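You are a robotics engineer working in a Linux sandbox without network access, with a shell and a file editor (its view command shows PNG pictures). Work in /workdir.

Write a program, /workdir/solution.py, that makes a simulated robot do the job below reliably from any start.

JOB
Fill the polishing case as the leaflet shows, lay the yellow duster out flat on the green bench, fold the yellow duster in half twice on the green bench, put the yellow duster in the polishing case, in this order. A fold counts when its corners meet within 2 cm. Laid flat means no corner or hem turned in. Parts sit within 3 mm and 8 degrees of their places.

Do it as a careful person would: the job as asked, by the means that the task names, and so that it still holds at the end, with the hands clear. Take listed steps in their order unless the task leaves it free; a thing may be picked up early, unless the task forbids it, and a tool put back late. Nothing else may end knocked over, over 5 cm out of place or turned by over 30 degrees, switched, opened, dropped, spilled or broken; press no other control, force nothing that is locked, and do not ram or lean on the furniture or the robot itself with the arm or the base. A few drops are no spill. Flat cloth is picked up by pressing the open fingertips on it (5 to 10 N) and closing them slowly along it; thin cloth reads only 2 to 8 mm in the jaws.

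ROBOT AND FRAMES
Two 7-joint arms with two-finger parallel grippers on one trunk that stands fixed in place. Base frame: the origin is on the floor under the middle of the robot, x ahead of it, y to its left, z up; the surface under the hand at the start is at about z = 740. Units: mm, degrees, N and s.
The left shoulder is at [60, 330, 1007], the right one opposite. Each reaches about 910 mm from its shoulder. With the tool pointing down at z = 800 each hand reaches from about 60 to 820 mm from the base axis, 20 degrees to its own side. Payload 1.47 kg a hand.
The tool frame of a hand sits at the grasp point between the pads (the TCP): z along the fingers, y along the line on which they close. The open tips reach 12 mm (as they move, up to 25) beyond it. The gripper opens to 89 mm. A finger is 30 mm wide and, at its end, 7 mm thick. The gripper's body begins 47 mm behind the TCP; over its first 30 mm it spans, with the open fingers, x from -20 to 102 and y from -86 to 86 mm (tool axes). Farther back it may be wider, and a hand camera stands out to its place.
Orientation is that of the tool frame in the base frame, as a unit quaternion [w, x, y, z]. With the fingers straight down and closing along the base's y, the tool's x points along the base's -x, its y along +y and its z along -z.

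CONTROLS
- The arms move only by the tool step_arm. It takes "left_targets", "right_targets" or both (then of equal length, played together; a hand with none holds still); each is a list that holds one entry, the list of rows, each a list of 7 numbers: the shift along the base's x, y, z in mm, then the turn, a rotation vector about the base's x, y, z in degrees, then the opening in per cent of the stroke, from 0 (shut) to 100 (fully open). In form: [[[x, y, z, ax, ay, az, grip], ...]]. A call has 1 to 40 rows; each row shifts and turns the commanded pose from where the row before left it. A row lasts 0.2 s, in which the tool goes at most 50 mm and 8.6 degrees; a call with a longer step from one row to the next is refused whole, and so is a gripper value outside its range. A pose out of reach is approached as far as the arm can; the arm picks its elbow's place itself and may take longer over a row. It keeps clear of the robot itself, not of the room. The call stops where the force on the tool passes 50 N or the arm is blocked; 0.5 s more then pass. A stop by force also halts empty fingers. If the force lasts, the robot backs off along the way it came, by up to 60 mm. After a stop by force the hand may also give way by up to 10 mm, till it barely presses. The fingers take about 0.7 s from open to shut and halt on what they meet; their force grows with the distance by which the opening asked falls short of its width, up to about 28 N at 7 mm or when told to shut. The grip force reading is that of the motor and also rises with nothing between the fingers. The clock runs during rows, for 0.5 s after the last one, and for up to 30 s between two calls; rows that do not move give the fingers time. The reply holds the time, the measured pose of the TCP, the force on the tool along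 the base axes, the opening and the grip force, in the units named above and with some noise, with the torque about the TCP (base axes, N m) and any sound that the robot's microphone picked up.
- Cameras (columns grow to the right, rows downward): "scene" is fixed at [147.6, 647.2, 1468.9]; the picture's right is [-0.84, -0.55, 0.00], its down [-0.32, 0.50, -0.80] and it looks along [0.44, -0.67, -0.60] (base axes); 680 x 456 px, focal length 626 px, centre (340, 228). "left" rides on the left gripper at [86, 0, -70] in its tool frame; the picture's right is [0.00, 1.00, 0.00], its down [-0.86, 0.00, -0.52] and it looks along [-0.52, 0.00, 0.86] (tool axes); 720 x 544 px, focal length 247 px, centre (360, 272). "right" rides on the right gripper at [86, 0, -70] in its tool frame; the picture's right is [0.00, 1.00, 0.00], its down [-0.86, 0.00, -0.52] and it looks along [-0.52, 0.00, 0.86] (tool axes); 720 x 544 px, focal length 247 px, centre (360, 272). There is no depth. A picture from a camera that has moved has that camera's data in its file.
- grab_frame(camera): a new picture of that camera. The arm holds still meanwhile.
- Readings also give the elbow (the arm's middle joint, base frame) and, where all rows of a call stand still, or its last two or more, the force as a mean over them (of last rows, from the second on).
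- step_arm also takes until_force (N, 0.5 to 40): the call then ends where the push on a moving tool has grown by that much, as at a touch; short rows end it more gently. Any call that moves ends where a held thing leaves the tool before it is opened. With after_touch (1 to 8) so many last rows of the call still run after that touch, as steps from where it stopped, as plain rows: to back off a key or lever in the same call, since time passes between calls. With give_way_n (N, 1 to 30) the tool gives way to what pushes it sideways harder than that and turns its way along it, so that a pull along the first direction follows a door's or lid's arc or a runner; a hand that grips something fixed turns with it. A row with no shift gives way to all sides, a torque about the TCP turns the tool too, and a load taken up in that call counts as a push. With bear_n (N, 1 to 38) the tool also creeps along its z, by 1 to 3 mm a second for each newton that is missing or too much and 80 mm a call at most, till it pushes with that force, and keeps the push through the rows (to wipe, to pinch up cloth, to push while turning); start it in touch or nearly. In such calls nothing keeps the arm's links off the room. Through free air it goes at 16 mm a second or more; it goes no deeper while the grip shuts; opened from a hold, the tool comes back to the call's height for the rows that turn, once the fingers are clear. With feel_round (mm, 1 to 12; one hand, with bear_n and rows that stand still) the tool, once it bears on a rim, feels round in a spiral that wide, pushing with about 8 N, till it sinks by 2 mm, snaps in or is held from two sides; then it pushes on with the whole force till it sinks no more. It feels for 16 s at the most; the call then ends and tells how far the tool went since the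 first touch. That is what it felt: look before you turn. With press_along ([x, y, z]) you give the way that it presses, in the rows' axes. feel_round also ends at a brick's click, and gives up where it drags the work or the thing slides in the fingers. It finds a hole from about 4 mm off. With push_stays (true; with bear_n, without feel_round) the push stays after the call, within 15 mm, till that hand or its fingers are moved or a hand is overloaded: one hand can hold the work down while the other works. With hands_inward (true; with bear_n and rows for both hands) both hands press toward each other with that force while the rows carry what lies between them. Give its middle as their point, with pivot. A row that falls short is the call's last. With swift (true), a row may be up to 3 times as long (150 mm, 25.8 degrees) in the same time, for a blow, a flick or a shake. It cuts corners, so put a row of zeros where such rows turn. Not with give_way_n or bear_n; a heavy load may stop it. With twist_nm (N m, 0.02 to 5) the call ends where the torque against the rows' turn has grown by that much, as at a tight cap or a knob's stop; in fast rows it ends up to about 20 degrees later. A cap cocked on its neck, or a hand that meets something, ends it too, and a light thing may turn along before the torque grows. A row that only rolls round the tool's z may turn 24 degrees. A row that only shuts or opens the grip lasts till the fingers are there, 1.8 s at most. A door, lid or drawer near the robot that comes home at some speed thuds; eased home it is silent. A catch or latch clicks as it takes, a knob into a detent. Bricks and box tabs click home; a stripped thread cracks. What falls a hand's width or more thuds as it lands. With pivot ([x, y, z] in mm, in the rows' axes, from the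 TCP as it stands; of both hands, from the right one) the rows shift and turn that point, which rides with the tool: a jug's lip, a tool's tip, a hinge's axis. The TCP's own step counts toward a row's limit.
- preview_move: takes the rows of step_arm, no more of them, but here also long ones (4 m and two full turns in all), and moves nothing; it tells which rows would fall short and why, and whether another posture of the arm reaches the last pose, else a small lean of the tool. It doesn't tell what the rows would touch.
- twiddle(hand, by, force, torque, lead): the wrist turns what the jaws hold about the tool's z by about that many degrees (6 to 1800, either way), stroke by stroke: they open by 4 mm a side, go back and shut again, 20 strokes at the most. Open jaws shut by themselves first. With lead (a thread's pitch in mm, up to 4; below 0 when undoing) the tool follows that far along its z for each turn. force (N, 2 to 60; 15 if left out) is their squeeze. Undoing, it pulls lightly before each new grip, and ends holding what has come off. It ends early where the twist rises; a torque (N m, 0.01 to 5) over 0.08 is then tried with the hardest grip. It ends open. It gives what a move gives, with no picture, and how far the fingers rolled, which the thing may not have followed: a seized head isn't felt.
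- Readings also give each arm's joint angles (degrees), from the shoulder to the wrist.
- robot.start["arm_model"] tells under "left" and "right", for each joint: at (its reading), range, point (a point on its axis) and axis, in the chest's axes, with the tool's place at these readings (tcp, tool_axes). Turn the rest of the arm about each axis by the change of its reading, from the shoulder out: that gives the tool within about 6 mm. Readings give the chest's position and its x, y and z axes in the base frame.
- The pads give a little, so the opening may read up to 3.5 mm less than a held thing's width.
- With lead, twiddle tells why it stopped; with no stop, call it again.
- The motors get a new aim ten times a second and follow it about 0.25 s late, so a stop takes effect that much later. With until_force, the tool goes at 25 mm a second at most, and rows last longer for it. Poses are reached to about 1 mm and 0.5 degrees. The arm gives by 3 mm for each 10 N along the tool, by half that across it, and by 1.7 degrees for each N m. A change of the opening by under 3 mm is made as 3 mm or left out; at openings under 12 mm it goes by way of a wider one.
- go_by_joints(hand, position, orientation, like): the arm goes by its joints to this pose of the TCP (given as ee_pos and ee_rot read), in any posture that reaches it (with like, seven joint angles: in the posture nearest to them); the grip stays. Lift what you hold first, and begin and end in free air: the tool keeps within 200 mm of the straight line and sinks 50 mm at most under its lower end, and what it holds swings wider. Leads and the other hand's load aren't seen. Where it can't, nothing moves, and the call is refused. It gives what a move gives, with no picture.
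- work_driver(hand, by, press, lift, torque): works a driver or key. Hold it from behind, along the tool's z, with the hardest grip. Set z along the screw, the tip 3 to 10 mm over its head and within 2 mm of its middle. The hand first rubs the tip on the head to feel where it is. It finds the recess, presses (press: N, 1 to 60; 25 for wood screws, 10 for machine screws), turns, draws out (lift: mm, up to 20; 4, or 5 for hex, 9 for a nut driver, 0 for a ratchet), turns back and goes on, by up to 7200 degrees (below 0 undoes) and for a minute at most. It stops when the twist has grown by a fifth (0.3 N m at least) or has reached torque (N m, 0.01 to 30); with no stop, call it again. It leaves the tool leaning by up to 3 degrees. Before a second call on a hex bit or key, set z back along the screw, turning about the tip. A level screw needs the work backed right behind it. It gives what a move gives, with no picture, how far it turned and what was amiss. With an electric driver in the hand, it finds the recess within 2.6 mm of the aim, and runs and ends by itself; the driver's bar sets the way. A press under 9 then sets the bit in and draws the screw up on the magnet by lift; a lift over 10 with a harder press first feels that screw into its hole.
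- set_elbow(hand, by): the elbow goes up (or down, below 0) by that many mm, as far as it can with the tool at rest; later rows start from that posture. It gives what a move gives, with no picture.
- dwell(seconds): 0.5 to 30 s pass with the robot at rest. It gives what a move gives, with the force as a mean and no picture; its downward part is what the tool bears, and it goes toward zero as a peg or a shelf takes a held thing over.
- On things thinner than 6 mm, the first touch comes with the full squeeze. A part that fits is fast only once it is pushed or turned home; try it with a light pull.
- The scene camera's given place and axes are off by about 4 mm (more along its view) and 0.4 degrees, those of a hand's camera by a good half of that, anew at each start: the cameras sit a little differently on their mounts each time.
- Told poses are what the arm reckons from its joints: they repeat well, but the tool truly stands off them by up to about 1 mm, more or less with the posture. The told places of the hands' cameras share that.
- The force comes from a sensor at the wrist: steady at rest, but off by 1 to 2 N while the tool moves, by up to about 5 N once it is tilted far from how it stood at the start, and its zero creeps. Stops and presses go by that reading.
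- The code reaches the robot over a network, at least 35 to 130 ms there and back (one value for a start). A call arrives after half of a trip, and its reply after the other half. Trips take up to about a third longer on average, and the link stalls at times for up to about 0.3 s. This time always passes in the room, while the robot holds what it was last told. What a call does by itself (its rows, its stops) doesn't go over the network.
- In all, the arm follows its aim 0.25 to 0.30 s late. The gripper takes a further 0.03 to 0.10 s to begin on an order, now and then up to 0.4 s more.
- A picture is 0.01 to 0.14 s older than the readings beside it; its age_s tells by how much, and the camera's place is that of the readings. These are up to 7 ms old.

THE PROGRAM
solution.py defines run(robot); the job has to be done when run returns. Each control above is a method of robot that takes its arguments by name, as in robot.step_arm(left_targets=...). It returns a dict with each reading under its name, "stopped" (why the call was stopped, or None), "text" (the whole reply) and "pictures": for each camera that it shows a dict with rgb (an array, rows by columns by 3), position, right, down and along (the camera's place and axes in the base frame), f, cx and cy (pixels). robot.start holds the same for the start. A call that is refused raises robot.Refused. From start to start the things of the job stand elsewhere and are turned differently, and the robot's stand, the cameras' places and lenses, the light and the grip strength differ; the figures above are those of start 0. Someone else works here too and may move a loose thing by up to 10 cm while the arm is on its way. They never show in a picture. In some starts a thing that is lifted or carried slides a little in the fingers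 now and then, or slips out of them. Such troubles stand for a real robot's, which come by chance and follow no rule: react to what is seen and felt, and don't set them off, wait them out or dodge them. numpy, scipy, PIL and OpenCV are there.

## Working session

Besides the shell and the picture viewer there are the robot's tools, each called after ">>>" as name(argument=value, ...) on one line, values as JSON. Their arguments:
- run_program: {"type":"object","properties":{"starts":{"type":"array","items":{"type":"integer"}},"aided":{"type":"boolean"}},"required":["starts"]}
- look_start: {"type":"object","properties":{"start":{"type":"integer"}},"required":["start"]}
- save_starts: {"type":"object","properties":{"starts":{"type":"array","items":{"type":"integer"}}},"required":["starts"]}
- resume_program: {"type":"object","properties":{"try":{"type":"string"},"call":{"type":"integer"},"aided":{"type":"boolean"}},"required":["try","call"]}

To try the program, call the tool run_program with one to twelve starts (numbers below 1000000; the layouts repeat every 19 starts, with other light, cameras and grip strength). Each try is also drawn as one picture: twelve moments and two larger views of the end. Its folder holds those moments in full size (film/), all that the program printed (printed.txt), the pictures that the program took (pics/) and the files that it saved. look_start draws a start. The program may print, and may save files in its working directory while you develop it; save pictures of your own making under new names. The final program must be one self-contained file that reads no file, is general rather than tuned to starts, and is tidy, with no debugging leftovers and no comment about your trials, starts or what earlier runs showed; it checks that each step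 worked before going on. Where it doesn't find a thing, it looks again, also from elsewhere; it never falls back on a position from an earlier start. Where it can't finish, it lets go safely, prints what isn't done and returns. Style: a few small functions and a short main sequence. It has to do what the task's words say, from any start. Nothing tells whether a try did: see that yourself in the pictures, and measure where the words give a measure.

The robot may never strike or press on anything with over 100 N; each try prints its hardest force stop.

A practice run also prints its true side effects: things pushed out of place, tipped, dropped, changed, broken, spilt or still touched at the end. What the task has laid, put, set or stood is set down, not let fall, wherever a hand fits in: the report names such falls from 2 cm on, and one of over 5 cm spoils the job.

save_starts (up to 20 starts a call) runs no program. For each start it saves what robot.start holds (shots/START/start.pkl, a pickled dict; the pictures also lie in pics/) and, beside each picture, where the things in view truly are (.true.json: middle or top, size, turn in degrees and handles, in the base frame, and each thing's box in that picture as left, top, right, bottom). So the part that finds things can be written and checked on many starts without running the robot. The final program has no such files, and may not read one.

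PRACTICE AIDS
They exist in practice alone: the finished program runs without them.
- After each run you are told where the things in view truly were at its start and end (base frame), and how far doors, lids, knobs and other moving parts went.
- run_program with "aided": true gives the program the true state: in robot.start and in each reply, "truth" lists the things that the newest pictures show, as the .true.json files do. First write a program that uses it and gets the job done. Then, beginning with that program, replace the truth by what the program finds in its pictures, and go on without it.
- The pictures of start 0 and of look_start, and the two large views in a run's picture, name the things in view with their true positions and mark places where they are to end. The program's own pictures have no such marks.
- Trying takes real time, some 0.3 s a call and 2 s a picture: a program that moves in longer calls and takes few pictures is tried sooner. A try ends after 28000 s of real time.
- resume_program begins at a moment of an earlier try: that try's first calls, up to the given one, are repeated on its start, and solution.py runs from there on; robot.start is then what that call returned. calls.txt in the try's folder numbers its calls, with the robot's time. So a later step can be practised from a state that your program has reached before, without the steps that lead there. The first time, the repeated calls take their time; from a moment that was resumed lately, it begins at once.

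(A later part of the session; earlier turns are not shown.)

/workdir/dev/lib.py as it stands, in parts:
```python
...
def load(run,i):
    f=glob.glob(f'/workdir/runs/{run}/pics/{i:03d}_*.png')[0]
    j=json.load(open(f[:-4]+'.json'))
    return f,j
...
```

>>> run_program(starts=[201,204,77,83,84,94,88], aided=true)

```text
start 201: the program ran to its end; ended at 445 s after 281 calls; force stops 0; side effects: none; picture: runs/172_start201/film.png
truly, at the start (base frame, mm): white compound bar middle [357.0, -161.0, 783.0], turned 160.0 degrees; red compound bar middle [380.0, -300.0, 783.0], turned 72.0 degrees; blue compound bar middle [348.0, -207.0, 783.0], turned 34.0 degrees; hard buffing wheel middle [377.0, -453.0, 762.0], turned 164.0 degrees; yellow duster middle [657.0, 249.0, 753.0], its own corners [[525.0, 217.0, 741.0], [731.0, 146.0, 741.0], [781.0, 294.0, 741.0], [592.0, 363.0, 741.0]], 41% lying open; green bench top [695.0, -242.0, 740.0], turned -90.0 degrees; polishing case top [534.0, -268.0, 758.0], turned -90.0 degrees; polishing case middle [534.0, -315.0, 779.0], turned -90.0 degrees; polishing board middle [492.0, -315.0, 746.0], turned -90.0 degrees; polishing leaflet middle [804.0, -281.0, 873.0], turned -95.0 degrees
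truly, at the end (base frame, mm): white compound bar middle [458.0, -413.0, 805.0], turned 89.0 degrees; red compound bar middle [498.0, -413.0, 805.0], turned 90.0 degrees; blue compound bar middle [538.0, -413.0, 805.0], turned 90.0 degrees; hard buffing wheel middle [596.0, -412.0, 784.0], turned -175.0 degrees; yellow duster middle [537.0, -268.0, 765.0], its own corners [[460.0, -203.0, 760.0], [467.0, -209.0, 759.0], [465.0, -206.0, 764.0], [462.0, -201.0, 763.0]], 27% lying open; green bench top [695.0, -242.0, 740.0], turned -90.0 degrees; polishing case top [534.0, -268.0, 758.0], turned -90.0 degrees; polishing case middle [534.0, -315.0, 779.0], turned -90.0 degrees; polishing board middle [492.0, -315.0, 746.0], turned -90.0 degrees; red tape gun middle [694.0, 529.0, 769.0], turned 10.0 degrees
sssflat seen-true [[3, 0], [1, 2], [2, 1], [1, 1]] area 0.98
pinch 2.3 2.3; size [160.0, 322.0] 1.03 fold1 bottom-top near (5, -9) far (5, -5) len 301
pinch 6.2 4.7; lift2 3.9 2.0 [[-1,19,-4],[-1,23,3]]; b [[-2,0],[-2,1]]; [[7,-9,-1],[1,3,7],[17,-2,19]]; size [157.0, 163.0] 1.07 fold2 spread 17 B1,T2,B2-T1 [[5,-12,0],[1,4,5],[5,-1,9]]
size [158.0, 162.0] 1.06 fold2 spread 18 B1,T2,B2-T1 [[6,-12,3],[0,5,2],[4,1,4]]
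shut 3.1 88.9 [[7,-11,-2],[0,6,5],[4,2,7]]; laid 3.1 88.9 [[7,-6,-11],[1,-3,10],[5,-9,10]]; case spread 10 B1,T2,B2-T1 [[7,-6,-1],[2,2,3],[5,-3,4]]

start 204: the program ran to its end; ended at 471 s after 291 calls; force stops 0; side effects: none; picture: runs/172_start204/film.png
truly, at the start (base frame, mm): white compound bar middle [328.0, -61.0, 783.0], turned 22.0 degrees; red compound bar middle [324.0, -121.0, 783.0], turned 32.0 degrees; blue compound bar middle [297.0, -252.0, 783.0], turned 106.0 degrees; hard buffing wheel middle [292.0, -330.0, 762.0], turned -29.0 degrees; yellow duster middle [605.0, 330.0, 753.0], its own corners [[510.0, 233.0, 741.0], [723.0, 283.0, 741.0], [687.0, 434.0, 741.0], [489.0, 392.0, 741.0]], 40% lying open; green bench top [645.0, -142.0, 740.0], turned -90.0 degrees; polishing case top [484.0, -167.0, 758.0], turned -90.0 degrees; polishing case middle [484.0, -215.0, 779.0], turned -90.0 degrees; polishing board middle [442.0, -215.0, 746.0], turned -90.0 degrees; polishing leaflet middle [737.0, -229.0, 873.0], turned -93.0 degrees
truly, at the end (base frame, mm): white compound bar middle [410.0, -312.0, 805.0], turned -90.0 degrees; red compound bar middle [450.0, -313.0, 805.0], turned -90.0 degrees; blue compound bar middle [490.0, -312.0, 805.0], turned 90.0 degrees; hard buffing wheel middle [547.0, -312.0, 784.0], turned -37.0 degrees; yellow duster middle [489.0, -165.0, 763.0], its own corners [[414.0, -89.0, 759.0], [423.0, -96.0, 759.0], [422.0, -101.0, 764.0], [415.0, -100.0, 764.0]], 27% lying open; green bench top [645.0, -142.0, 740.0], turned -90.0 degrees; polishing case top [485.0, -167.0, 758.0], turned -90.0 degrees; polishing case middle [486.0, -214.0, 779.0], turned -90.0 degrees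; polishing board middle [442.0, -215.0, 746.0], turned -90.0 degrees; red tape gun middle [644.0, 629.0, 769.0], turned 10.0 degrees
felt [0.4, -0.5, 2.5]
felt [-0.7, -1.2, 2.0]
sssflat seen-true [[1, 1], [1, 4], [-2, 3], [-2, 2]] area 0.99
pinch 2.3 2.3; size [159.0, 326.0] 1.03 fold1 bottom-top near (10, -6) far (7, -6) len 301
pinch 6.2 3.9; lift2 4.7 3.5 [[-2,16,-2],[-1,22,3]]; b [[0,-8],[0,-9]]; [[10,-9,-1],[3,-2,6],[10,-3,10]]; size [158.0, 164.0] 1.07 fold2 spread 16 B1,T2,B2-T1 [[9,-13,-1],[2,-2,2],[9,-2,2]]
size [159.0, 164.0] 1.06 fold2 spread 16 B1,T2,B2-T1 [[8,-13,4],[2,0,5],[8,-1,6]]
shut 3.1 88.9 [[10,-13,-4],[2,-2,1],[9,-3,4]]; laid 3.1 88.9 [[13,-3,-14],[1,-5,3],[8,-8,5]]; case spread 15 B1,T2,B2-T1 [[9,-7,0],[1,-11,5],[8,-12,5]]

start 77: the program ran to its end; ended at 515 s after 315 calls; force stops 0; side effects: none; picture: runs/172_start77/film.png
truly, at the start (base frame, mm): white compound bar middle [390.0, -189.0, 771.0], turned -172.0 degrees; red compound bar middle [431.0, -245.0, 783.0], turned -28.0 degrees; blue compound bar middle [379.0, -531.0, 771.0], turned -52.0 degrees; hard buffing wheel middle [423.0, -460.0, 762.0], turned -90.0 degrees; yellow duster middle [714.0, 233.0, 753.0], its own corners [[601.0, 157.0, 741.0], [819.0, 162.0, 741.0], [814.0, 319.0, 741.0], [613.0, 317.0, 741.0]], 40% lying open; green bench top [745.0, -292.0, 740.0], turned -90.0 degrees; polishing case top [584.0, -317.0, 758.0], turned -90.0 degrees; polishing board middle [542.0, -365.0, 746.0], turned -90.0 degrees; polishing case middle [584.0, -365.0, 779.0], turned -90.0 degrees; polishing leaflet middle [878.0, -342.0, 873.0], turned -88.0 degrees
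truly, at the end (base frame, mm): white compound bar middle [524.0, -458.0, 805.0], turned 92.0 degrees; red compound bar middle [564.0, -457.0, 805.0], turned -88.0 degrees; blue compound bar middle [604.0, -455.0, 805.0], turned -88.0 degrees; hard buffing wheel middle [662.0, -454.0, 784.0], turned -65.0 degrees; yellow duster middle [598.0, -305.0, 764.0], its own corners [[512.0, -239.0, 759.0], [524.0, -242.0, 759.0], [539.0, -239.0, 764.0], [520.0, -242.0, 760.0]], 27% lying open; green bench top [745.0, -292.0, 740.0], turned -90.0 degrees; polishing case top [595.0, -310.0, 758.0], turned -88.0 degrees; polishing case middle [597.0, -358.0, 779.0], turned -88.0 degrees; polishing board middle [556.0, -358.0, 746.0], turned -88.0 degrees
truly, parts that move: brown carton right bottom flap turns from 90 (shut) to 0 (open) degrees: -0 at the start, -0 to -0 on the way, -0 at the end
felt [-0.6, -0.6, -1.1]
felt [-0.6, 0.1, 0.1]
sssflat seen-true [[3, 3], [-3, 1], [-2, -3], [3, -2]] area 0.96
pinch 2.3 2.3; size [158.0, 318.0] 0.99 fold1 bottom-top near (11, -2) far (11, -1) len 302
pinch 12.9 7.4; lift2 12.9 4.7 [[55,-26,-74],[3,24,25]]; b [[-9,-3],[-8,-4]]; [[11,-4,0],[8,1,3],[29,4,15]]; size [159.0, 161.0] 1.06 fold2 spread 28 B1,T2,B2-T1 [[10,-6,0],[7,0,2],[27,3,8]]
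size [158.0, 158.0] 1.04 fold2 spread 28 B1,T2,B2-T1 [[12,-6,-2],[8,2,3],[27,6,0]]
shut 3.5 88.9 [[12,-4,-1],[8,2,6],[26,6,6]]; laid 3.1 88.9 [[12,-3,-4],[8,-5,7],[26,-2,8]]; case spread 27 B1,T2,B2-T1 [[12,-3,0],[8,-3,1],[27,0,5]]

start 83: the program ran to its end; ended at 464 s after 291 calls; force stops 1, the hardest at 50 N; side effects: none; picture: runs/172_start83/film.png
truly, at the start (base frame, mm): white compound bar middle [397.0, -202.0, 783.0], turned 176.0 degrees; red compound bar middle [410.0, -279.0, 783.0], turned -64.0 degrees; blue compound bar middle [393.0, -362.0, 783.0], turned -172.0 degrees; hard buffing wheel middle [398.0, -419.0, 762.0], turned -7.0 degrees; yellow duster middle [734.0, 222.0, 753.0], its own corners [[621.0, 147.0, 741.0], [839.0, 150.0, 741.0], [836.0, 307.0, 741.0], [635.0, 307.0, 741.0]], 39% lying open; green bench top [745.0, -242.0, 740.0], turned -90.0 degrees; polishing case top [584.0, -267.0, 758.0], turned -90.0 degrees; polishing board middle [542.0, -315.0, 746.0], turned -90.0 degrees; polishing case middle [584.0, -315.0, 779.0], turned -90.0 degrees
truly, at the end (base frame, mm): white compound bar middle [509.0, -413.0, 805.0], turned 90.0 degrees; red compound bar middle [549.0, -413.0, 805.0], turned -91.0 degrees; blue compound bar middle [589.0, -413.0, 805.0], turned -91.0 degrees; hard buffing wheel middle [647.0, -413.0, 784.0], turned 2.0 degrees; yellow duster middle [589.0, -266.0, 762.0], its own corners [[517.0, -193.0, 759.0], [527.0, -196.0, 759.0], [521.0, -197.0, 763.0], [516.0, -195.0, 762.0]], 27% lying open; green bench top [745.0, -242.0, 740.0], turned -90.0 degrees; polishing case top [585.0, -267.0, 758.0], turned -90.0 degrees; polishing case middle [585.0, -315.0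, 779.0], turned -90.0 degrees; polishing board middle [542.0, -315.0, 746.0], turned -90.0 degrees
felt [-1.8, 0.1, -0.3]
sssflat seen-true [[-1, -1], [0, -2], [1, 0], [0, 1]] area 1.00
pinch 2.3 2.3; size [163.0, 324.0] 1.05 fold1 bottom-top near (8, -7) far (7, -1) len 303
pinch 5.2 4.4; lift2 4.8 4.0 [[-1,25,-2],[-1,25,2]]; b [[7,2],[7,3]]; [[9,-5,0],[-1,1,9],[10,2,21]]; size [159.0, 163.0] 1.1 fold2 spread 13 B1,T2,B2-T1 [[9,-5,0],[-1,2,4],[3,3,4]]
size [161.0, 163.0] 1.09 fold2 spread 14 B1,T2,B2-T1 [[9,-6,0],[-1,3,3],[3,3,3]]
shut 3.6 88.8 [[10,-4,-3],[0,5,3],[4,3,4]]; laid 3.2 88.8 [[13,1,-8],[-1,-4,9],[3,-5,9]]; case spread 11 B1,T2,B2-T1 [[10,-3,0],[-1,-2,3],[4,-4,4]]

start 84: the program ran to its end; ended at 556 s after 333 calls; force stops 0; side effects: none; picture: runs/172_start84/film.png
truly, at the start (base frame, mm): white compound bar middle [330.0, -94.0, 771.0], turned -107.0 degrees; red compound bar middle [389.0, -179.0, 783.0], turned 99.0 degrees; blue compound bar middle [386.0, -483.0, 751.0], turned -168.0 degrees; hard buffing wheel middle [325.0, -301.0, 757.0], turned 22.0 degrees; yellow duster middle [606.0, 318.0, 753.0], its own corners [[489.0, 249.0, 741.0], [706.0, 240.0, 741.0], [712.0, 397.0, 741.0], [511.0, 408.0, 741.0]], 40% lying open; green bench top [695.0, -192.0, 740.0], turned -90.0 degrees; polishing case top [534.0, -217.0, 758.0], turned -90.0 degrees; polishing board middle [492.0, -265.0, 746.0], turned -90.0 degrees; polishing case middle [534.0, -265.0, 779.0], turned -90.0 degrees
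truly, at the end (base frame, mm): white compound bar middle [469.0, -365.0, 805.0], turned -94.0 degrees; red compound bar middle [509.0, -367.0, 805.0], turned 87.0 degrees; blue compound bar middle [549.0, -370.0, 805.0], turned -94.0 degrees; hard buffing wheel middle [607.0, -373.0, 784.0], turned 57.0 degrees; yellow duster middle [557.0, -218.0, 762.0], its own corners [[489.0, -141.0, 759.0], [498.0, -142.0, 759.0], [491.0, -147.0, 762.0], [486.0, -144.0, 762.0]], 27% lying open; green bench top [695.0, -192.0, 740.0], turned -90.0 degrees; polishing case top [554.0, -224.0, 758.0], turned -93.0 degrees; polishing case middle [551.0, -272.0, 779.0], turned -93.0 degrees; polishing board middle [510.0, -270.0, 746.0], turned -93.0 degrees; red tape gun middle [694.0, 579.0, 769.0], turned 10.0 degrees
set down; set down; felt [-0.5, -0.3, -2.6]
set down; sssflat seen-true [[1, 0], [-1, 2], [-3, -1], [2, 0]] area 0.97
pinch 2.4 2.4; size [160.0, 321.0] 1.02 fold1 bottom-top near (8, -5) far (7, -4) len 302
pinch 6.5 12.4; lift2 5.7 12.4 [[0,25,-5],[-1,29,6]]; b [[4,1],[5,2]]; [[9,-3,-1],[-2,1,2],[8,1,18]]; size [155.0, 160.0] 1.04 fold2 spread 12 B1,T2,B2-T1 [[10,-2,0],[-2,-1,3],[3,-1,3]]
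size [156.0, 160.0] 1.02 fold2 spread 14 B1,T2,B2-T1 [[10,-3,-1],[-2,1,4],[2,1,5]]
shut 3.5 88.8 [[11,-3,-1],[-1,1,3],[3,0,5]]; laid 3.2 88.8 [[9,-5,0],[-5,-7,7],[-1,-10,9]]; case spread 13 B1,T2,B2-T1 [[9,-1,0],[-3,-3,3],[2,-6,3]]

start 94: the program ran to its end; ended at 504 s after 312 calls; force stops 0; side effects: none; picture: runs/172_start94/film.png
truly, at the start (base frame, mm): white compound bar middle [301.0, -63.0, 783.0], turned -104.0 degrees; red compound bar middle [336.0, -127.0, 783.0], turned 125.0 degrees; blue compound bar middle [324.0, -176.0, 783.0], turned -90.0 degrees; hard buffing wheel middle [276.0, -269.0, 758.0], turned -116.0 degrees; yellow duster middle [627.0, 425.0, 753.0], its own corners [[498.0, 382.0, 741.0], [710.0, 329.0, 741.0], [747.0, 481.0, 741.0], [553.0, 533.0, 741.0]], 40% lying open; green bench top [645.0, -92.0, 740.0], turned -90.0 degrees; polishing case top [484.0, -117.0, 758.0], turned -90.0 degrees; polishing case middle [484.0, -165.0, 779.0], turned -90.0 degrees; polishing board middle [442.0, -165.0, 746.0], turned -90.0 degrees; polishing leaflet middle [790.0, -144.0, 873.0], turned -76.0 degrees
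truly, at the end (base frame, mm): white compound bar middle [409.0, -262.0, 805.0], turned -90.0 degrees; red compound bar middle [450.0, -262.0, 805.0], turned 90.0 degrees; blue compound bar middle [489.0, -263.0, 805.0], turned -90.0 degrees; hard buffing wheel middle [548.0, -262.0, 784.0], turned -94.0 degrees; yellow duster middle [483.0, -115.0, 762.0], its own corners [[413.0, -44.0, 759.0], [423.0, -47.0, 758.0], [416.0, -41.0, 763.0], [413.0, -36.0, 762.0]], 28% lying open; green bench top [645.0, -92.0, 740.0], turned -90.0 degrees; polishing case top [486.0, -117.0, 758.0], turned -90.0 degrees; polishing case middle [486.0, -164.0, 779.0], turned -90.0 degrees
set down; felt [-0.1, -2.2, 0.2]
set down; sssflat seen-true [[3, 0], [0, 2], [-2, 0], [1, -1]] area 0.97
pinch 1.9 1.9; size [160.0, 320.0] 1.02 fold1 bottom-top near (9, -5) far (7, -4) len 303
pinch 6.8 2.7; lift2 4.3 2.4 [[-1,25,-4],[-1,28,5]]; b [[8,-2],[9,-2]]; [[10,-4,-1],[0,10,4],[3,6,4]]; size [159.0, 161.0] 1.07 fold2 spread 18 B1,T2,B2-T1 [[10,-3,-1],[-1,11,4],[2,6,4]]
size [159.0, 163.0] 1.05 fold2 spread 18 B1,T2,B2-T1 [[10,-4,1],[1,12,1],[3,9,3]]
shut 6.8 88.8 [[12,-4,-1],[1,13,3],[3,9,5]]; laid 3.2 88.8 [[12,-1,-6],[1,5,12],[3,0,11]]; case spread 15 B1,T2,B2-T1 [[10,-3,-1],[0,8,3],[3,3,4]]

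start 88: the program ran to its end; ended at 536 s after 313 calls; force stops 0; side effects: none; picture: runs/172_start88/film.png
truly, at the start (base frame, mm): white compound bar middle [398.0, -114.0, 783.0], turned 48.0 degrees; red compound bar middle [349.0, -118.0, 783.0], turned -7.0 degrees; blue compound bar middle [398.0, -323.0, 783.0], turned -142.0 degrees; hard buffing wheel middle [373.0, -260.0, 762.0], turned -90.0 degrees; yellow duster middle [651.0, 336.0, 753.0], its own corners [[532.0, 270.0, 741.0], [750.0, 256.0, 741.0], [759.0, 413.0, 741.0], [558.0, 428.0, 741.0]], 39% lying open; green bench top [695.0, -92.0, 740.0], turned -90.0 degrees; polishing case top [534.0, -117.0, 758.0], turned -90.0 degrees; polishing case middle [534.0, -165.0, 779.0], turned -90.0 degrees; polishing board middle [492.0, -165.0, 746.0], turned -90.0 degrees
truly, at the end (base frame, mm): white compound bar middle [458.0, -262.0, 805.0], turned 90.0 degrees; red compound bar middle [498.0, -262.0, 805.0], turned 90.0 degrees; blue compound bar middle [538.0, -263.0, 805.0], turned -90.0 degrees; hard buffing wheel middle [596.0, -262.0, 784.0], turned -98.0 degrees; yellow duster middle [532.0, -114.0, 763.0], its own corners [[464.0, -40.0, 760.0], [471.0, -46.0, 759.0], [464.0, -42.0, 763.0], [461.0, -42.0, 762.0]], 27% lying open; green bench top [695.0, -92.0, 740.0], turned -90.0 degrees; polishing case top [534.0, -117.0, 758.0], turned -90.0 degrees; polishing case middle [534.0, -165.0, 779.0], turned -90.0 degrees
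set down; TROUBLE in insert the right hand did not get there: stopped in row 6 (right hand): the held thing left the tool; the commanded pose is now the measured one
TROUBLE the right hand did not get there: stopped in row 6 (right hand): the held thing left the tool; the commanded pose is now the measured one
sssflat seen-true [[3, 2], [-2, -2], [1, -3], [5, -1]] area 0.97
pinch 2.4 2.4; size [159.0, 321.0] 1.0 fold1 bottom-top near (6, -6) far (6, -5) len 302
pinch 6.4 11.2; lift2 4.8 11.6 [[-2,22,-3],[-2,27,3]]; b [[4,-3],[6,-3]]; [[9,-5,0],[4,-1,19],[9,-3,20]]; size [155.0, 158.0] 0.98 fold2 spread 14 B1,T2,B2-T1 [[9,-6,-1],[-4,-1,1],[-2,0,2]]
size [151.0, 159.0] 0.97 fold2 spread 15 B1,T2,B2-T1 [[8,-7,3],[-5,1,5],[-3,3,5]]
shut 5.2 88.8 [[9,-6,-2],[-3,2,4],[-2,3,9]]; laid 3.2 88.8 [[9,-3,-4],[-4,-4,8],[-3,-8,13]]; case spread 11 B1,T2,B2-T1 [[7,-6,-1],[-3,-2,2],[0,-2,3]]
```

```bash
cd /workdir && for s in 77 84; do echo == $s; grep -n "measure\|calibrated\|down\|felt\|^case\|grip" runs/172_start$s/notes.txt | sed -E 's/, 0.0, 0.0\]/]/g' | cut -c1-130; done; grep -B2 -A1 "stopped" runs/172_start83/joints.txt | cut -c1-260
```

```text
== 77
1:case 0.75 1.01 [586.1, -366.0, 784.0, 180.1]
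2:calibrated [582.7, -363.8, 787.4, 180.2] [584.6, -366.6, 786.7, 180.1] [1.4, -1.0, -3.1]
23:grip True [378.9, -531.1, 775.1, -141.5, 0.0, 0.0, 42.0]
25:measure 0.88 [597.1, -356.1, 777.8, 181.8] [13.5, 9.1, -6.2, 1.7]
27:down [-0.5, -0.5, 11.6]
28:felt [-0.6, -0.6, -1.1]
34:grip True [440.8, -242.7, 788.1, -116.5, 0.0, 0.0, 42.0]
36:measure 0.93 [596.8, -357.9, 784.2, 181.8] [-0.3, -1.8, 0.2, -0.1]
38:down [0.3, 0.5, 12.9]
39:felt [-0.6, 0.1, 0.1]
44:grip True [390.0, -190.0, 776.7, -82.2, -0.0, 0.0, 42.0]
46:measure 0.84 [596.2, -358.4, 784.2, 181.8] [-0.6, -0.5, 0.2, -0.0]
48:down [0.4, 0.1, 0.5]
54:grip True [439.2, -457.9, 758.8, 159.5, 0.0, 0.0, 66.0]
56:measure 0.90 [595.9, -358.8, 784.3, 181.8] [-0.3, -0.4, 0.3, 0.1]
58:down [0.9, 1.2, -0.2]
71:measure 1.05 [596.3, -358.3, 783.6, 181.8] [0.5, 0.5, -0.4, -0.0]
== 84
1:case 0.74 1.09 [531.8, -263.9, 784.0, 180.1]
2:calibrated [533.9, -266.2, 782.1, 180.1] [535.5, -261.7, 782.0, 180.0] [-2.3, -0.8, 2.0]
19:grip False [386.0, -483.0, 745.5, 102.4, -0.0, 0.0, 42.0]
21:set down [439.7, -553.5, 746.2, 180.0, -0.2, 0.3, 0.0]
23:set down [439.6, -554.0, 783.6, 180.0, 40.0, 0.1, 0.0]
26:grip True [437.7, -553.5, 773.4, -180.0, 0.0, 0.0, 42.0]
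28:measure 0.99 [534.3, -263.9, 783.5, 180.0] [-0.4, 0.1, -0.5, 0.1]
30:down [0.0, -0.4, 10.9]
31:felt [-0.5, -0.3, -2.6]
36:grip True [389.5, -178.3, 788.2, -170.3, 0.0, 0.0, 42.0]
38:measure 0.95 [534.1, -263.3, 783.6, 179.9] [-0.2, 0.6, -0.4, -0.2]
40:down [0.7, -0.5, 0.1]
45:grip True [330.4, -93.5, 776.4, 162.4, 0.0, 0.0, 42.0]
47:measure 0.83 [551.2, -271.5, 783.7, 176.4] [17.1, -8.2, -0.3, -3.4]
49:down [0.7, -0.9, 0.5]
54:grip False [331.0, -298.1, 751.9, 177.3, -0.0, 0.0, 66.0]
56:set down [440.0, -560.1, 751.4, 180.1, 0.2, 0.1, 0.0]
59:grip True [440.5, -559.8, 746.1, 147.1, 0.0, 0.0, 66.0]
61:measure 0.96 [550.4, -271.2, 784.0, 176.6] [-0.8, 0.3, 0.0, 0.2]
63:down [0.4, -0.4, -0.8]
78:measure 1.03 [551.4, -271.2, 783.6, 176.6] [1.0, 0.0, -0.4, -0.0]
98 look [420 400 1024] g88.8 [-12 -22 1 129 0 73 78] | [591 -413 904] g30.0 [-6 16 -3 107 1 56 -9] 
101 insert [420 400 1024] g88.8 [-12 -22 1 129 0 73 78] | [589 -413 862] g30.0 [-6 19 -3 110 1 51 -9] 
103 insert [420 400 1024] g88.8 [-12 -22 1 129 0 73 78] | [590 -413 835] g30.0 [-6 22 -3 111 1 47 -9] stopped in row 1 (right hand): the force on the tool changed by as much as was asked; the commanded pose now lies on the row's line, as far along as the tool 
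104 release [420 400 1024] g88.8 [-12 -22 1 129 0 73 78] | [590 -413 835] g42.0 [-6 22 -3 111 1 47 -9] 
--
128 look [420 400 1024] g88.8 [-12 -22 1 129 0 73 78] | [548 -412 903] g30.0 [19 10 -30 117 6 54 -14] 
130 insert [420 400 1024] g88.8 [-12 -22 1 129 0 73 78] | [550 -412 863] g30.0 [18 14 -29 120 9 48 -16] 
133 insert [420 400 1024] g88.8 [-12 -22 1 129 0 73 78] | [549 -414 834] g30.0 [19 17 -30 121 13 44 -18] stopped in row 1 (right hand): the force on the tool changed by as much as was asked; the commanded pose now lies on the row's line, as far along as the to
134 release [420 400 1024] g88.8 [-12 -22 1 129 0 73 78] | [549 -414 834] g42.0 [19 17 -30 121 13 44 -18] 
--
162 look [420 400 1024] g88.8 [-12 -22 1 129 0 73 78] | [510 -414 904] g30.0 [59 7 -71 125 8 54 -17] 
164 insert [420 400 1024] g88.8 [-12 -22 1 129 0 73 78] | [510 -413 862] g30.0 [53 14 -65 128 17 48 -23] 
166 insert [420 400 1024] g88.8 [-12 -22 1 129 0 73 78] | [510 -413 847] g30.0 [50 16 -62 128 20 46 -25] stopped in row 1 (right hand): the force on the tool changed by as much as was asked; the commanded pose now lies on the row's line, as far along as the to
169 insert [420 400 1024] g88.8 [-12 -22 1 129 0 73 78] | [509 -413 834] g30.0 [48 18 -60 129 22 44 -27] stopped in row 2 (right hand): it sank and bears again, or is held from two sides; the commanded pose is now the measured one
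170 release [420 400 1024] g88.8 [-12 -22 1 129 0 73 78] | [509 -413 834] g42.0 [48 18 -60 129 22 44 -27] 
--
197 look [420 400 1024] g88.8 [-12 -22 1 129 0 73 78] | [648 -414 904] g54.0 [123 -52 -107 88 -51 78 21] 
199 insert [420 400 1024] g88.8 [-12 -22 1 129 0 73 78] | [648 -412 849] g54.0 [123 -56 -110 92 -54 72 23] 
202 insert [420 400 1024] g88.8 [-12 -22 1 129 0 73 78] | [648 -413 804] g54.0 [124 -59 -114 93 -58 68 24] stopped in row 2 (right hand): the force on the tool changed by as much as was asked; the commanded pose now lies on the row's line, as far along as the 
203 release [420 400 1024] g88.8 [-12 -22 1 129 0 73 78] | [648 -413 803] g66.0 [124 -59 -114 93 -58 68 24] 
--
362 pinch [655 90 763] g57.6 [23 49 -1 79 2 54 117] | [677 -17 765] g57.2 [22 56 3 67 9 54 102] 
364 pinch [631 86 767] g5.2 [23 46 -1 83 4 55 116] | [650 -21 768] g4.4 [23 50 3 78 10 49 102] 
367 fold_second [592 86 824] g4.8 [23 30 0 101 6 48 116] | [612 -25 821] g4.0 [20 38 6 90 14 50 99] stopped in row 9 (right hand): the force on the tool passed its limit at 50 N (the readings are from after the stop); the commanded pose is now the measured one
368 fold_second [579 83 853] g4.8 [24 25 0 104 6 49 117] | [603 -28 854] g4.0 [20 32 6 94 14 50 100] 
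```

```bash
cd /workdir && cat > dev/e28.py <<'E'
import cv2,glob,json,sys,numpy as np
ims=[]
for r in sys.argv[1:]:
    r=r.replace('_','_start')
    fs=[f for f in sorted(glob.glob(f'runs/{r}/pics/*_left.json')) if 905<json.load(open(f))['position'][2]<930 and json.load(open(f))['position'][0]>430]
    f=fs[0][:-4]+'png'; im=np.ascontiguousarray(cv2.imread(f)[60:400,160:560]); cv2.putText(im,r+' '+f[-12:-9],(5,14),0,0.5,(0,0,255),1); ims.append(im)
while len(ims)%3: ims.append(ims[0]*0)
cv2.imwrite('dev/a.png',np.vstack([np.hstack(ims[i:i+3]) for i in range(0,len(ims),3)]))
E
python3 dev/e28.py 172_77 172_201 172_204 172_84 172_94 172_88; grep -h "lift2" runs/1[45]*/printed.txt | sed -E 's/size.*fold2//' | cut -c1-200
```

```text
pinch 3.9 2.3; lift2 2.3 2.1 [[71,-18,-59],[-3,23,0]]; [[4,-9,-1],[25,1,20],[175,-65,10]];  spread 177 B1,T2,B2-T1 [[4,-8,-1],[10,-1,11],[159,-77,15]]
pinch 6.2 7.0; lift2 5.9 2.3 [[-2,21,-2],[-2,22,2]]; [[11,-12,-1],[-3,8,3],[3,9,12]];  spread 25 B1,T2,B2-T1 [[12,-12,-1],[-3,8,2],[-1,8,3]]
pinch 4.4 3.2; lift2 4.4 2.4 [[-2,20,-2],[-1,24,2]]; [[6,-8,-1],[13,7,5],[28,1,22]];  spread 21 B1,T2,B2-T1 [[6,-8,-1],[13,7,5],[18,1,10]]
pinch 6.5 2.7; lift2 4.6 2.7 [[0,20,-2],[0,24,3]]; b [[-2,-2],[-1,-1]]; near left [-1.7, -0.2] -23.18
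pinch 6.1 2.7; lift2 4.6 2.3 [[0,21,-2],[0,25,3]]; TROUBLE the hands do not hold both layers
pinch 6.5 4.9; lift2 4.9 2.3 [[0,21,-4],[0,26,-2]]; b [[8,-2],[10,-2]]; [[7,-6,-1],[-7,1,3],[0,-10,14]];  spread 15 B1,T2,B2-T1 [[7,-6,-1],[-6,1,3],[-2,-8,11]]
pinch 6.4 3.5; lift2 3.8 2.9 [[-1,17,-3],[-1,21,3]]; b [[-4,1],[-3,1]]; [[8,-7,-1],[5,-1,7],[15,-7,19]];  spread 13 B1,T2,B2-T1 [[7,-11,-1],[4,0,4],[8,-5,5]]
pinch 6.5 3.0; lift2 5.3 2.7 [[-1,24,-2],[-1,27,3]]; b [[-10,-5],[-7,-3]]; [[7,-6,-1],[-3,2,3],[1,-4,3]];  spread 13 B1,T2,B2-T1 [[7,-6,-1],[-2,3,3],[1,-4,3]]
pinch 6.0 4.8; lift2 4.5 3.5 [[-1,17,-2],[-1,21,3]]; b [[-7,-7],[-7,-7]]; [[9,-5,0],[1,4,10],[10,0,18]];  spread 16 B1,T2,B2-T1 [[8,-9,0],[1,5,3],[4,1,8]]
pinch 4.8 4.0; lift2 4.5 1.5 [[-1,18,-2],[-1,22,3]]; b [[8,4],[9,5]]; TROUBLE the left hand did not get there: out of reach
pinch 4.9 10.6; lift2 4.9 11.0 [[-1,23,-3],[-1,27,2]]; b [[-6,-2],[-5,0]]; [[7,-5,-1],[-2,-5,2],[2,-8,3]];  spread 10 B1,T2,B2-T1 [[7,-6,-1],[-2,-5,2],[2,-8,3]]
pinch 6.5 4.7; lift2 5.9 4.0 [[-1,23,-3],[0,24,3]]; b [[5,1],[7,2]]; [[11,-3,0],[-5,-1,3],[-1,-2,4]];  spread 16 B1,T2,B2-T1 [[11,-3,0],[-5,-1,3],[-1,-2,4]]
pinch 4.0 6.4; lift2 2.8 3.6 [[-1,26,-2],[0,15,36]]; TROUBLE the hands do not hold both layers
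pinch 6.4 3.6; lift2 4.8 3.6 [[-2,25,-1],[-1,20,1]]; b [[1,11],[1,8]]; [[10,-4,0],[-21,-4,2],[-12,-4,15]];  spread 32 B1,T2,B2-T1 [[10,-3,0],[-22,-3,2],[-17,-3,7]]
pinch 4.4 12.0; lift2 4.0 12.0 [[-1,17,-1],[-1,22,1]]; b [[-7,-6],[-5,-4]]; [[8,-4,0],[-9,1,8],[7,-3,18]];  spread 19 B1,T2,B2-T1 [[8,-5,0],[-10,1,4],[-2,-5,4]]
pinch 6.7 4.0; lift2 6.1 3.6 [[-2,26,-4],[0,29,4]]; b [[6,-1],[8,1]]; [[8,-4,-1],[-9,2,1],[-4,1,2]];  spread 18 B1,T2,B2-T1 [[8,-5,-1],[-9,1,1],[-5,0,2]]
pinch 4.8 3.1; lift2 4.5 2.0 [[-1,19,-3],[-1,20,1]]; b [[-12,-2],[-11,-1]]; [[9,-4,0],[12,-1,23],[23,-6,28]];  spread 12 B1,T2,B2-T1 [[9,-5,-1],[-2,-1,3],[3,-2,3]]
pinch 7.0 4.5; lift2 6.7 3.5 [[-3,25,-5],[7,26,13]]; b [[9,1],[9,1]]; [[9,-5,0],[3,-3,20],[13,-4,26]];  spread 15 B1,T2,B2-T1 [[9,-5,0],[-4,-1,5],[-1,-2,11]]
pinch 6.6 3.1; lift2 4.9 3.1 [[-1,23,-3],[-1,27,5]]; b [[7,-2],[9,-1]]; [[9,-3,0],[-3,4,7],[1,0,9]];  spread 15 B1,T2,B2-T1 [[9,-3,0],[-4,4,3],[-1,0,4]]
pinch 5.9 11.5; lift2 4.5 11.5 [[-1,18,-3],[-1,22,2]]; b [[-9,0],[-8,2]]; [[8,-3,0],[-4,-4,4],[2,-7,5]];  spread 13 B1,T2,B2-T1 [[8,-3,0],[-4,-3,4],[1,-7,4]]
pinch 6.5 4.3; lift2 5.9 3.7 [[-3,25,-7],[6,21,18]]; b [[6,2],[7,3]]; [[11,-5,0],[-3,-5,0],[20,-2,25]];  spread 14 B1,T2,B2-T1 [[10,-6,0],[-4,-3,0],[-1,-2,6]]
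pinch 12.2 4.3; lift2 12.2 3.6 [[36,-44,-73],[4,22,15]]; b [[0,2],[2,2]]; [[11,-6,0],[3,-8,9],[15,-10,10]];  spread 17 B1,T2,B2-T1 [[10,-10,-1],[2,-8,1],[13,-9,5]]
```

View /workdir/dev/a.png

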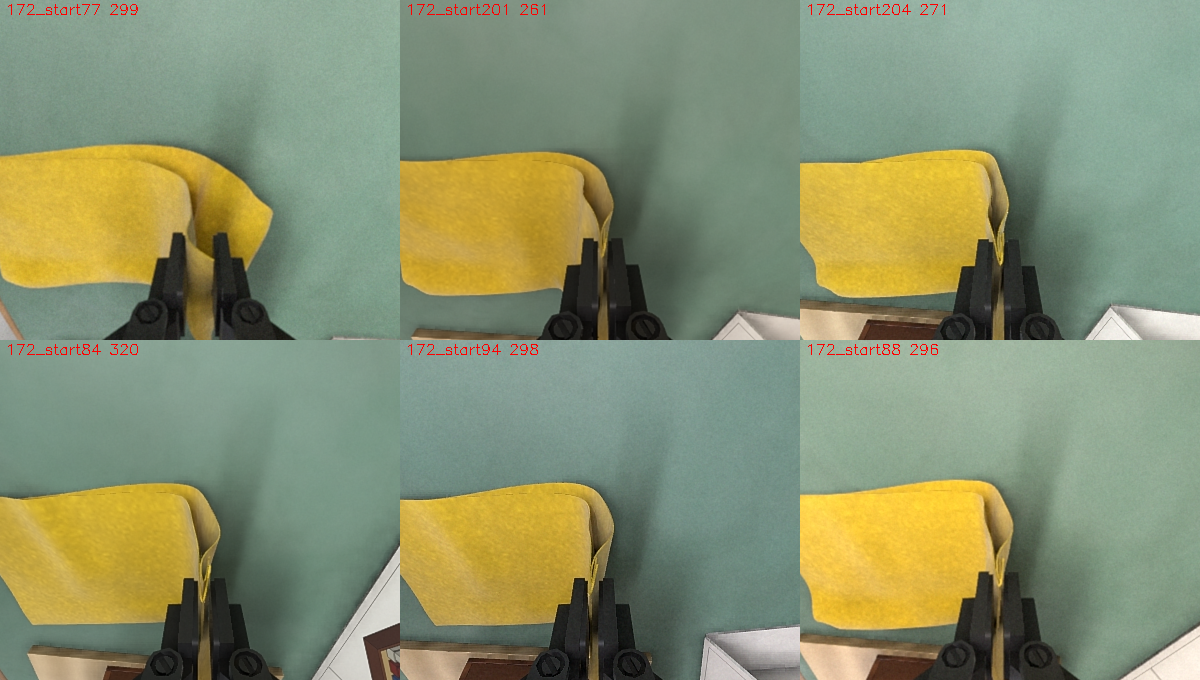

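```bash
cd /workdir && cat dev/x_2.py; for s in 77 84 88; do grep " pinch " runs/172_start$s/joints.txt | tail -1 | cut -c1-120; t=$(grep " pinch " runs/172_start$s/joints.txt | tail -1 | cut -d' ' -f1); awk -v t=$t '$2>t-6 && $2<t+1.2' runs/172_start$s/calls.txt; done
```

```text
def run(robot):
    rig = Rig(Spy(robot)); AIDED[0] = 'truth' in robot.start
    case = FakeCase(*LAY[START % 19]); site = FakeSite(case)
    try:
        attempt(fold_second, rig, site)
        check_size(find_duster(rig, site, site.strip - (70, 0), 300), 150, 150)
    except Trouble as e: report(rig, e)
412 pinch [630 78 766] g12.9 [23 46 0 83 3 55 118] | [648 -25 768] g7.4 [23 48 3 81 10 46 102] 
253 408.2 s step_arm
254 409.4 s step_arm
255 411.8 s step_arm
456 pinch [606 78 766] g6.5 [24 42 0 90 3 52 117] | [626 -24 768] g12.4 [24 44 2 88 11 44 103] 
274 450.3 s step_arm
275 452.1 s step_arm
276 453.3 s step_arm
277 455.7 s step_arm
423 pinch [607 176 766] g6.4 [19 37 -5 100 6 48 108] | [627 68 769] g11.2 [32 54 0 70 11 51 109] 
251 418.4 s step_arm
252 419.7 s step_arm
253 422.7 s step_arm
```

```bash
cd /workdir; ls; ls dev dev/src 2>/dev/null | head -150; wc -l dev/src/* src/* 2>/dev/null
```

```text
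__pycache__
dev
pics
runs
shots
solution.py
src
start0
dev:
a.png
b.png
b.sh
base.py
cl.py
crop.sh
data.py
e1.py
e10.py
e11.py
e12.py
e13.py
e14.py
e15.py
e16.py
e17.py
e18.py
e19.py
e2.py
e20.py
e21.py
e22.py
e23.py
e24.py
e25.py
e26.py
e27.py
e28.py
e3.py
e4.py
e5.py
e6.py
e7.py
e8.py
e9.py
ex.py
fake.py
fold2_edge.py
fold2_mid.py
hook.py
last.sh
lib.py
lp.py
lr.py
m1.py
m2.py
m3.py
m4.py
m5.py
m_left.png
m_right.png
m_scene.png
mont.py
montage.py
pm.py
rect.py
rp.py
side.py
src_w6
src_w7
src_w8
strip.py
t.sh
tidy_v1.py
tr_E0.py
tr_Y.py
tr_Yp.py
truths.py
two.sh
w.py
wrap.py
x.py
x_2.py
x_c.py
x_fold1.py
x_full.py
x_j.py
x_n.py
x_p.py
x_t.py
  231 src/a_core.py
   82 src/b_see.py
  244 src/c_case.py
  324 src/d_cloth.py
   54 src/e_main.py
  935 total
```

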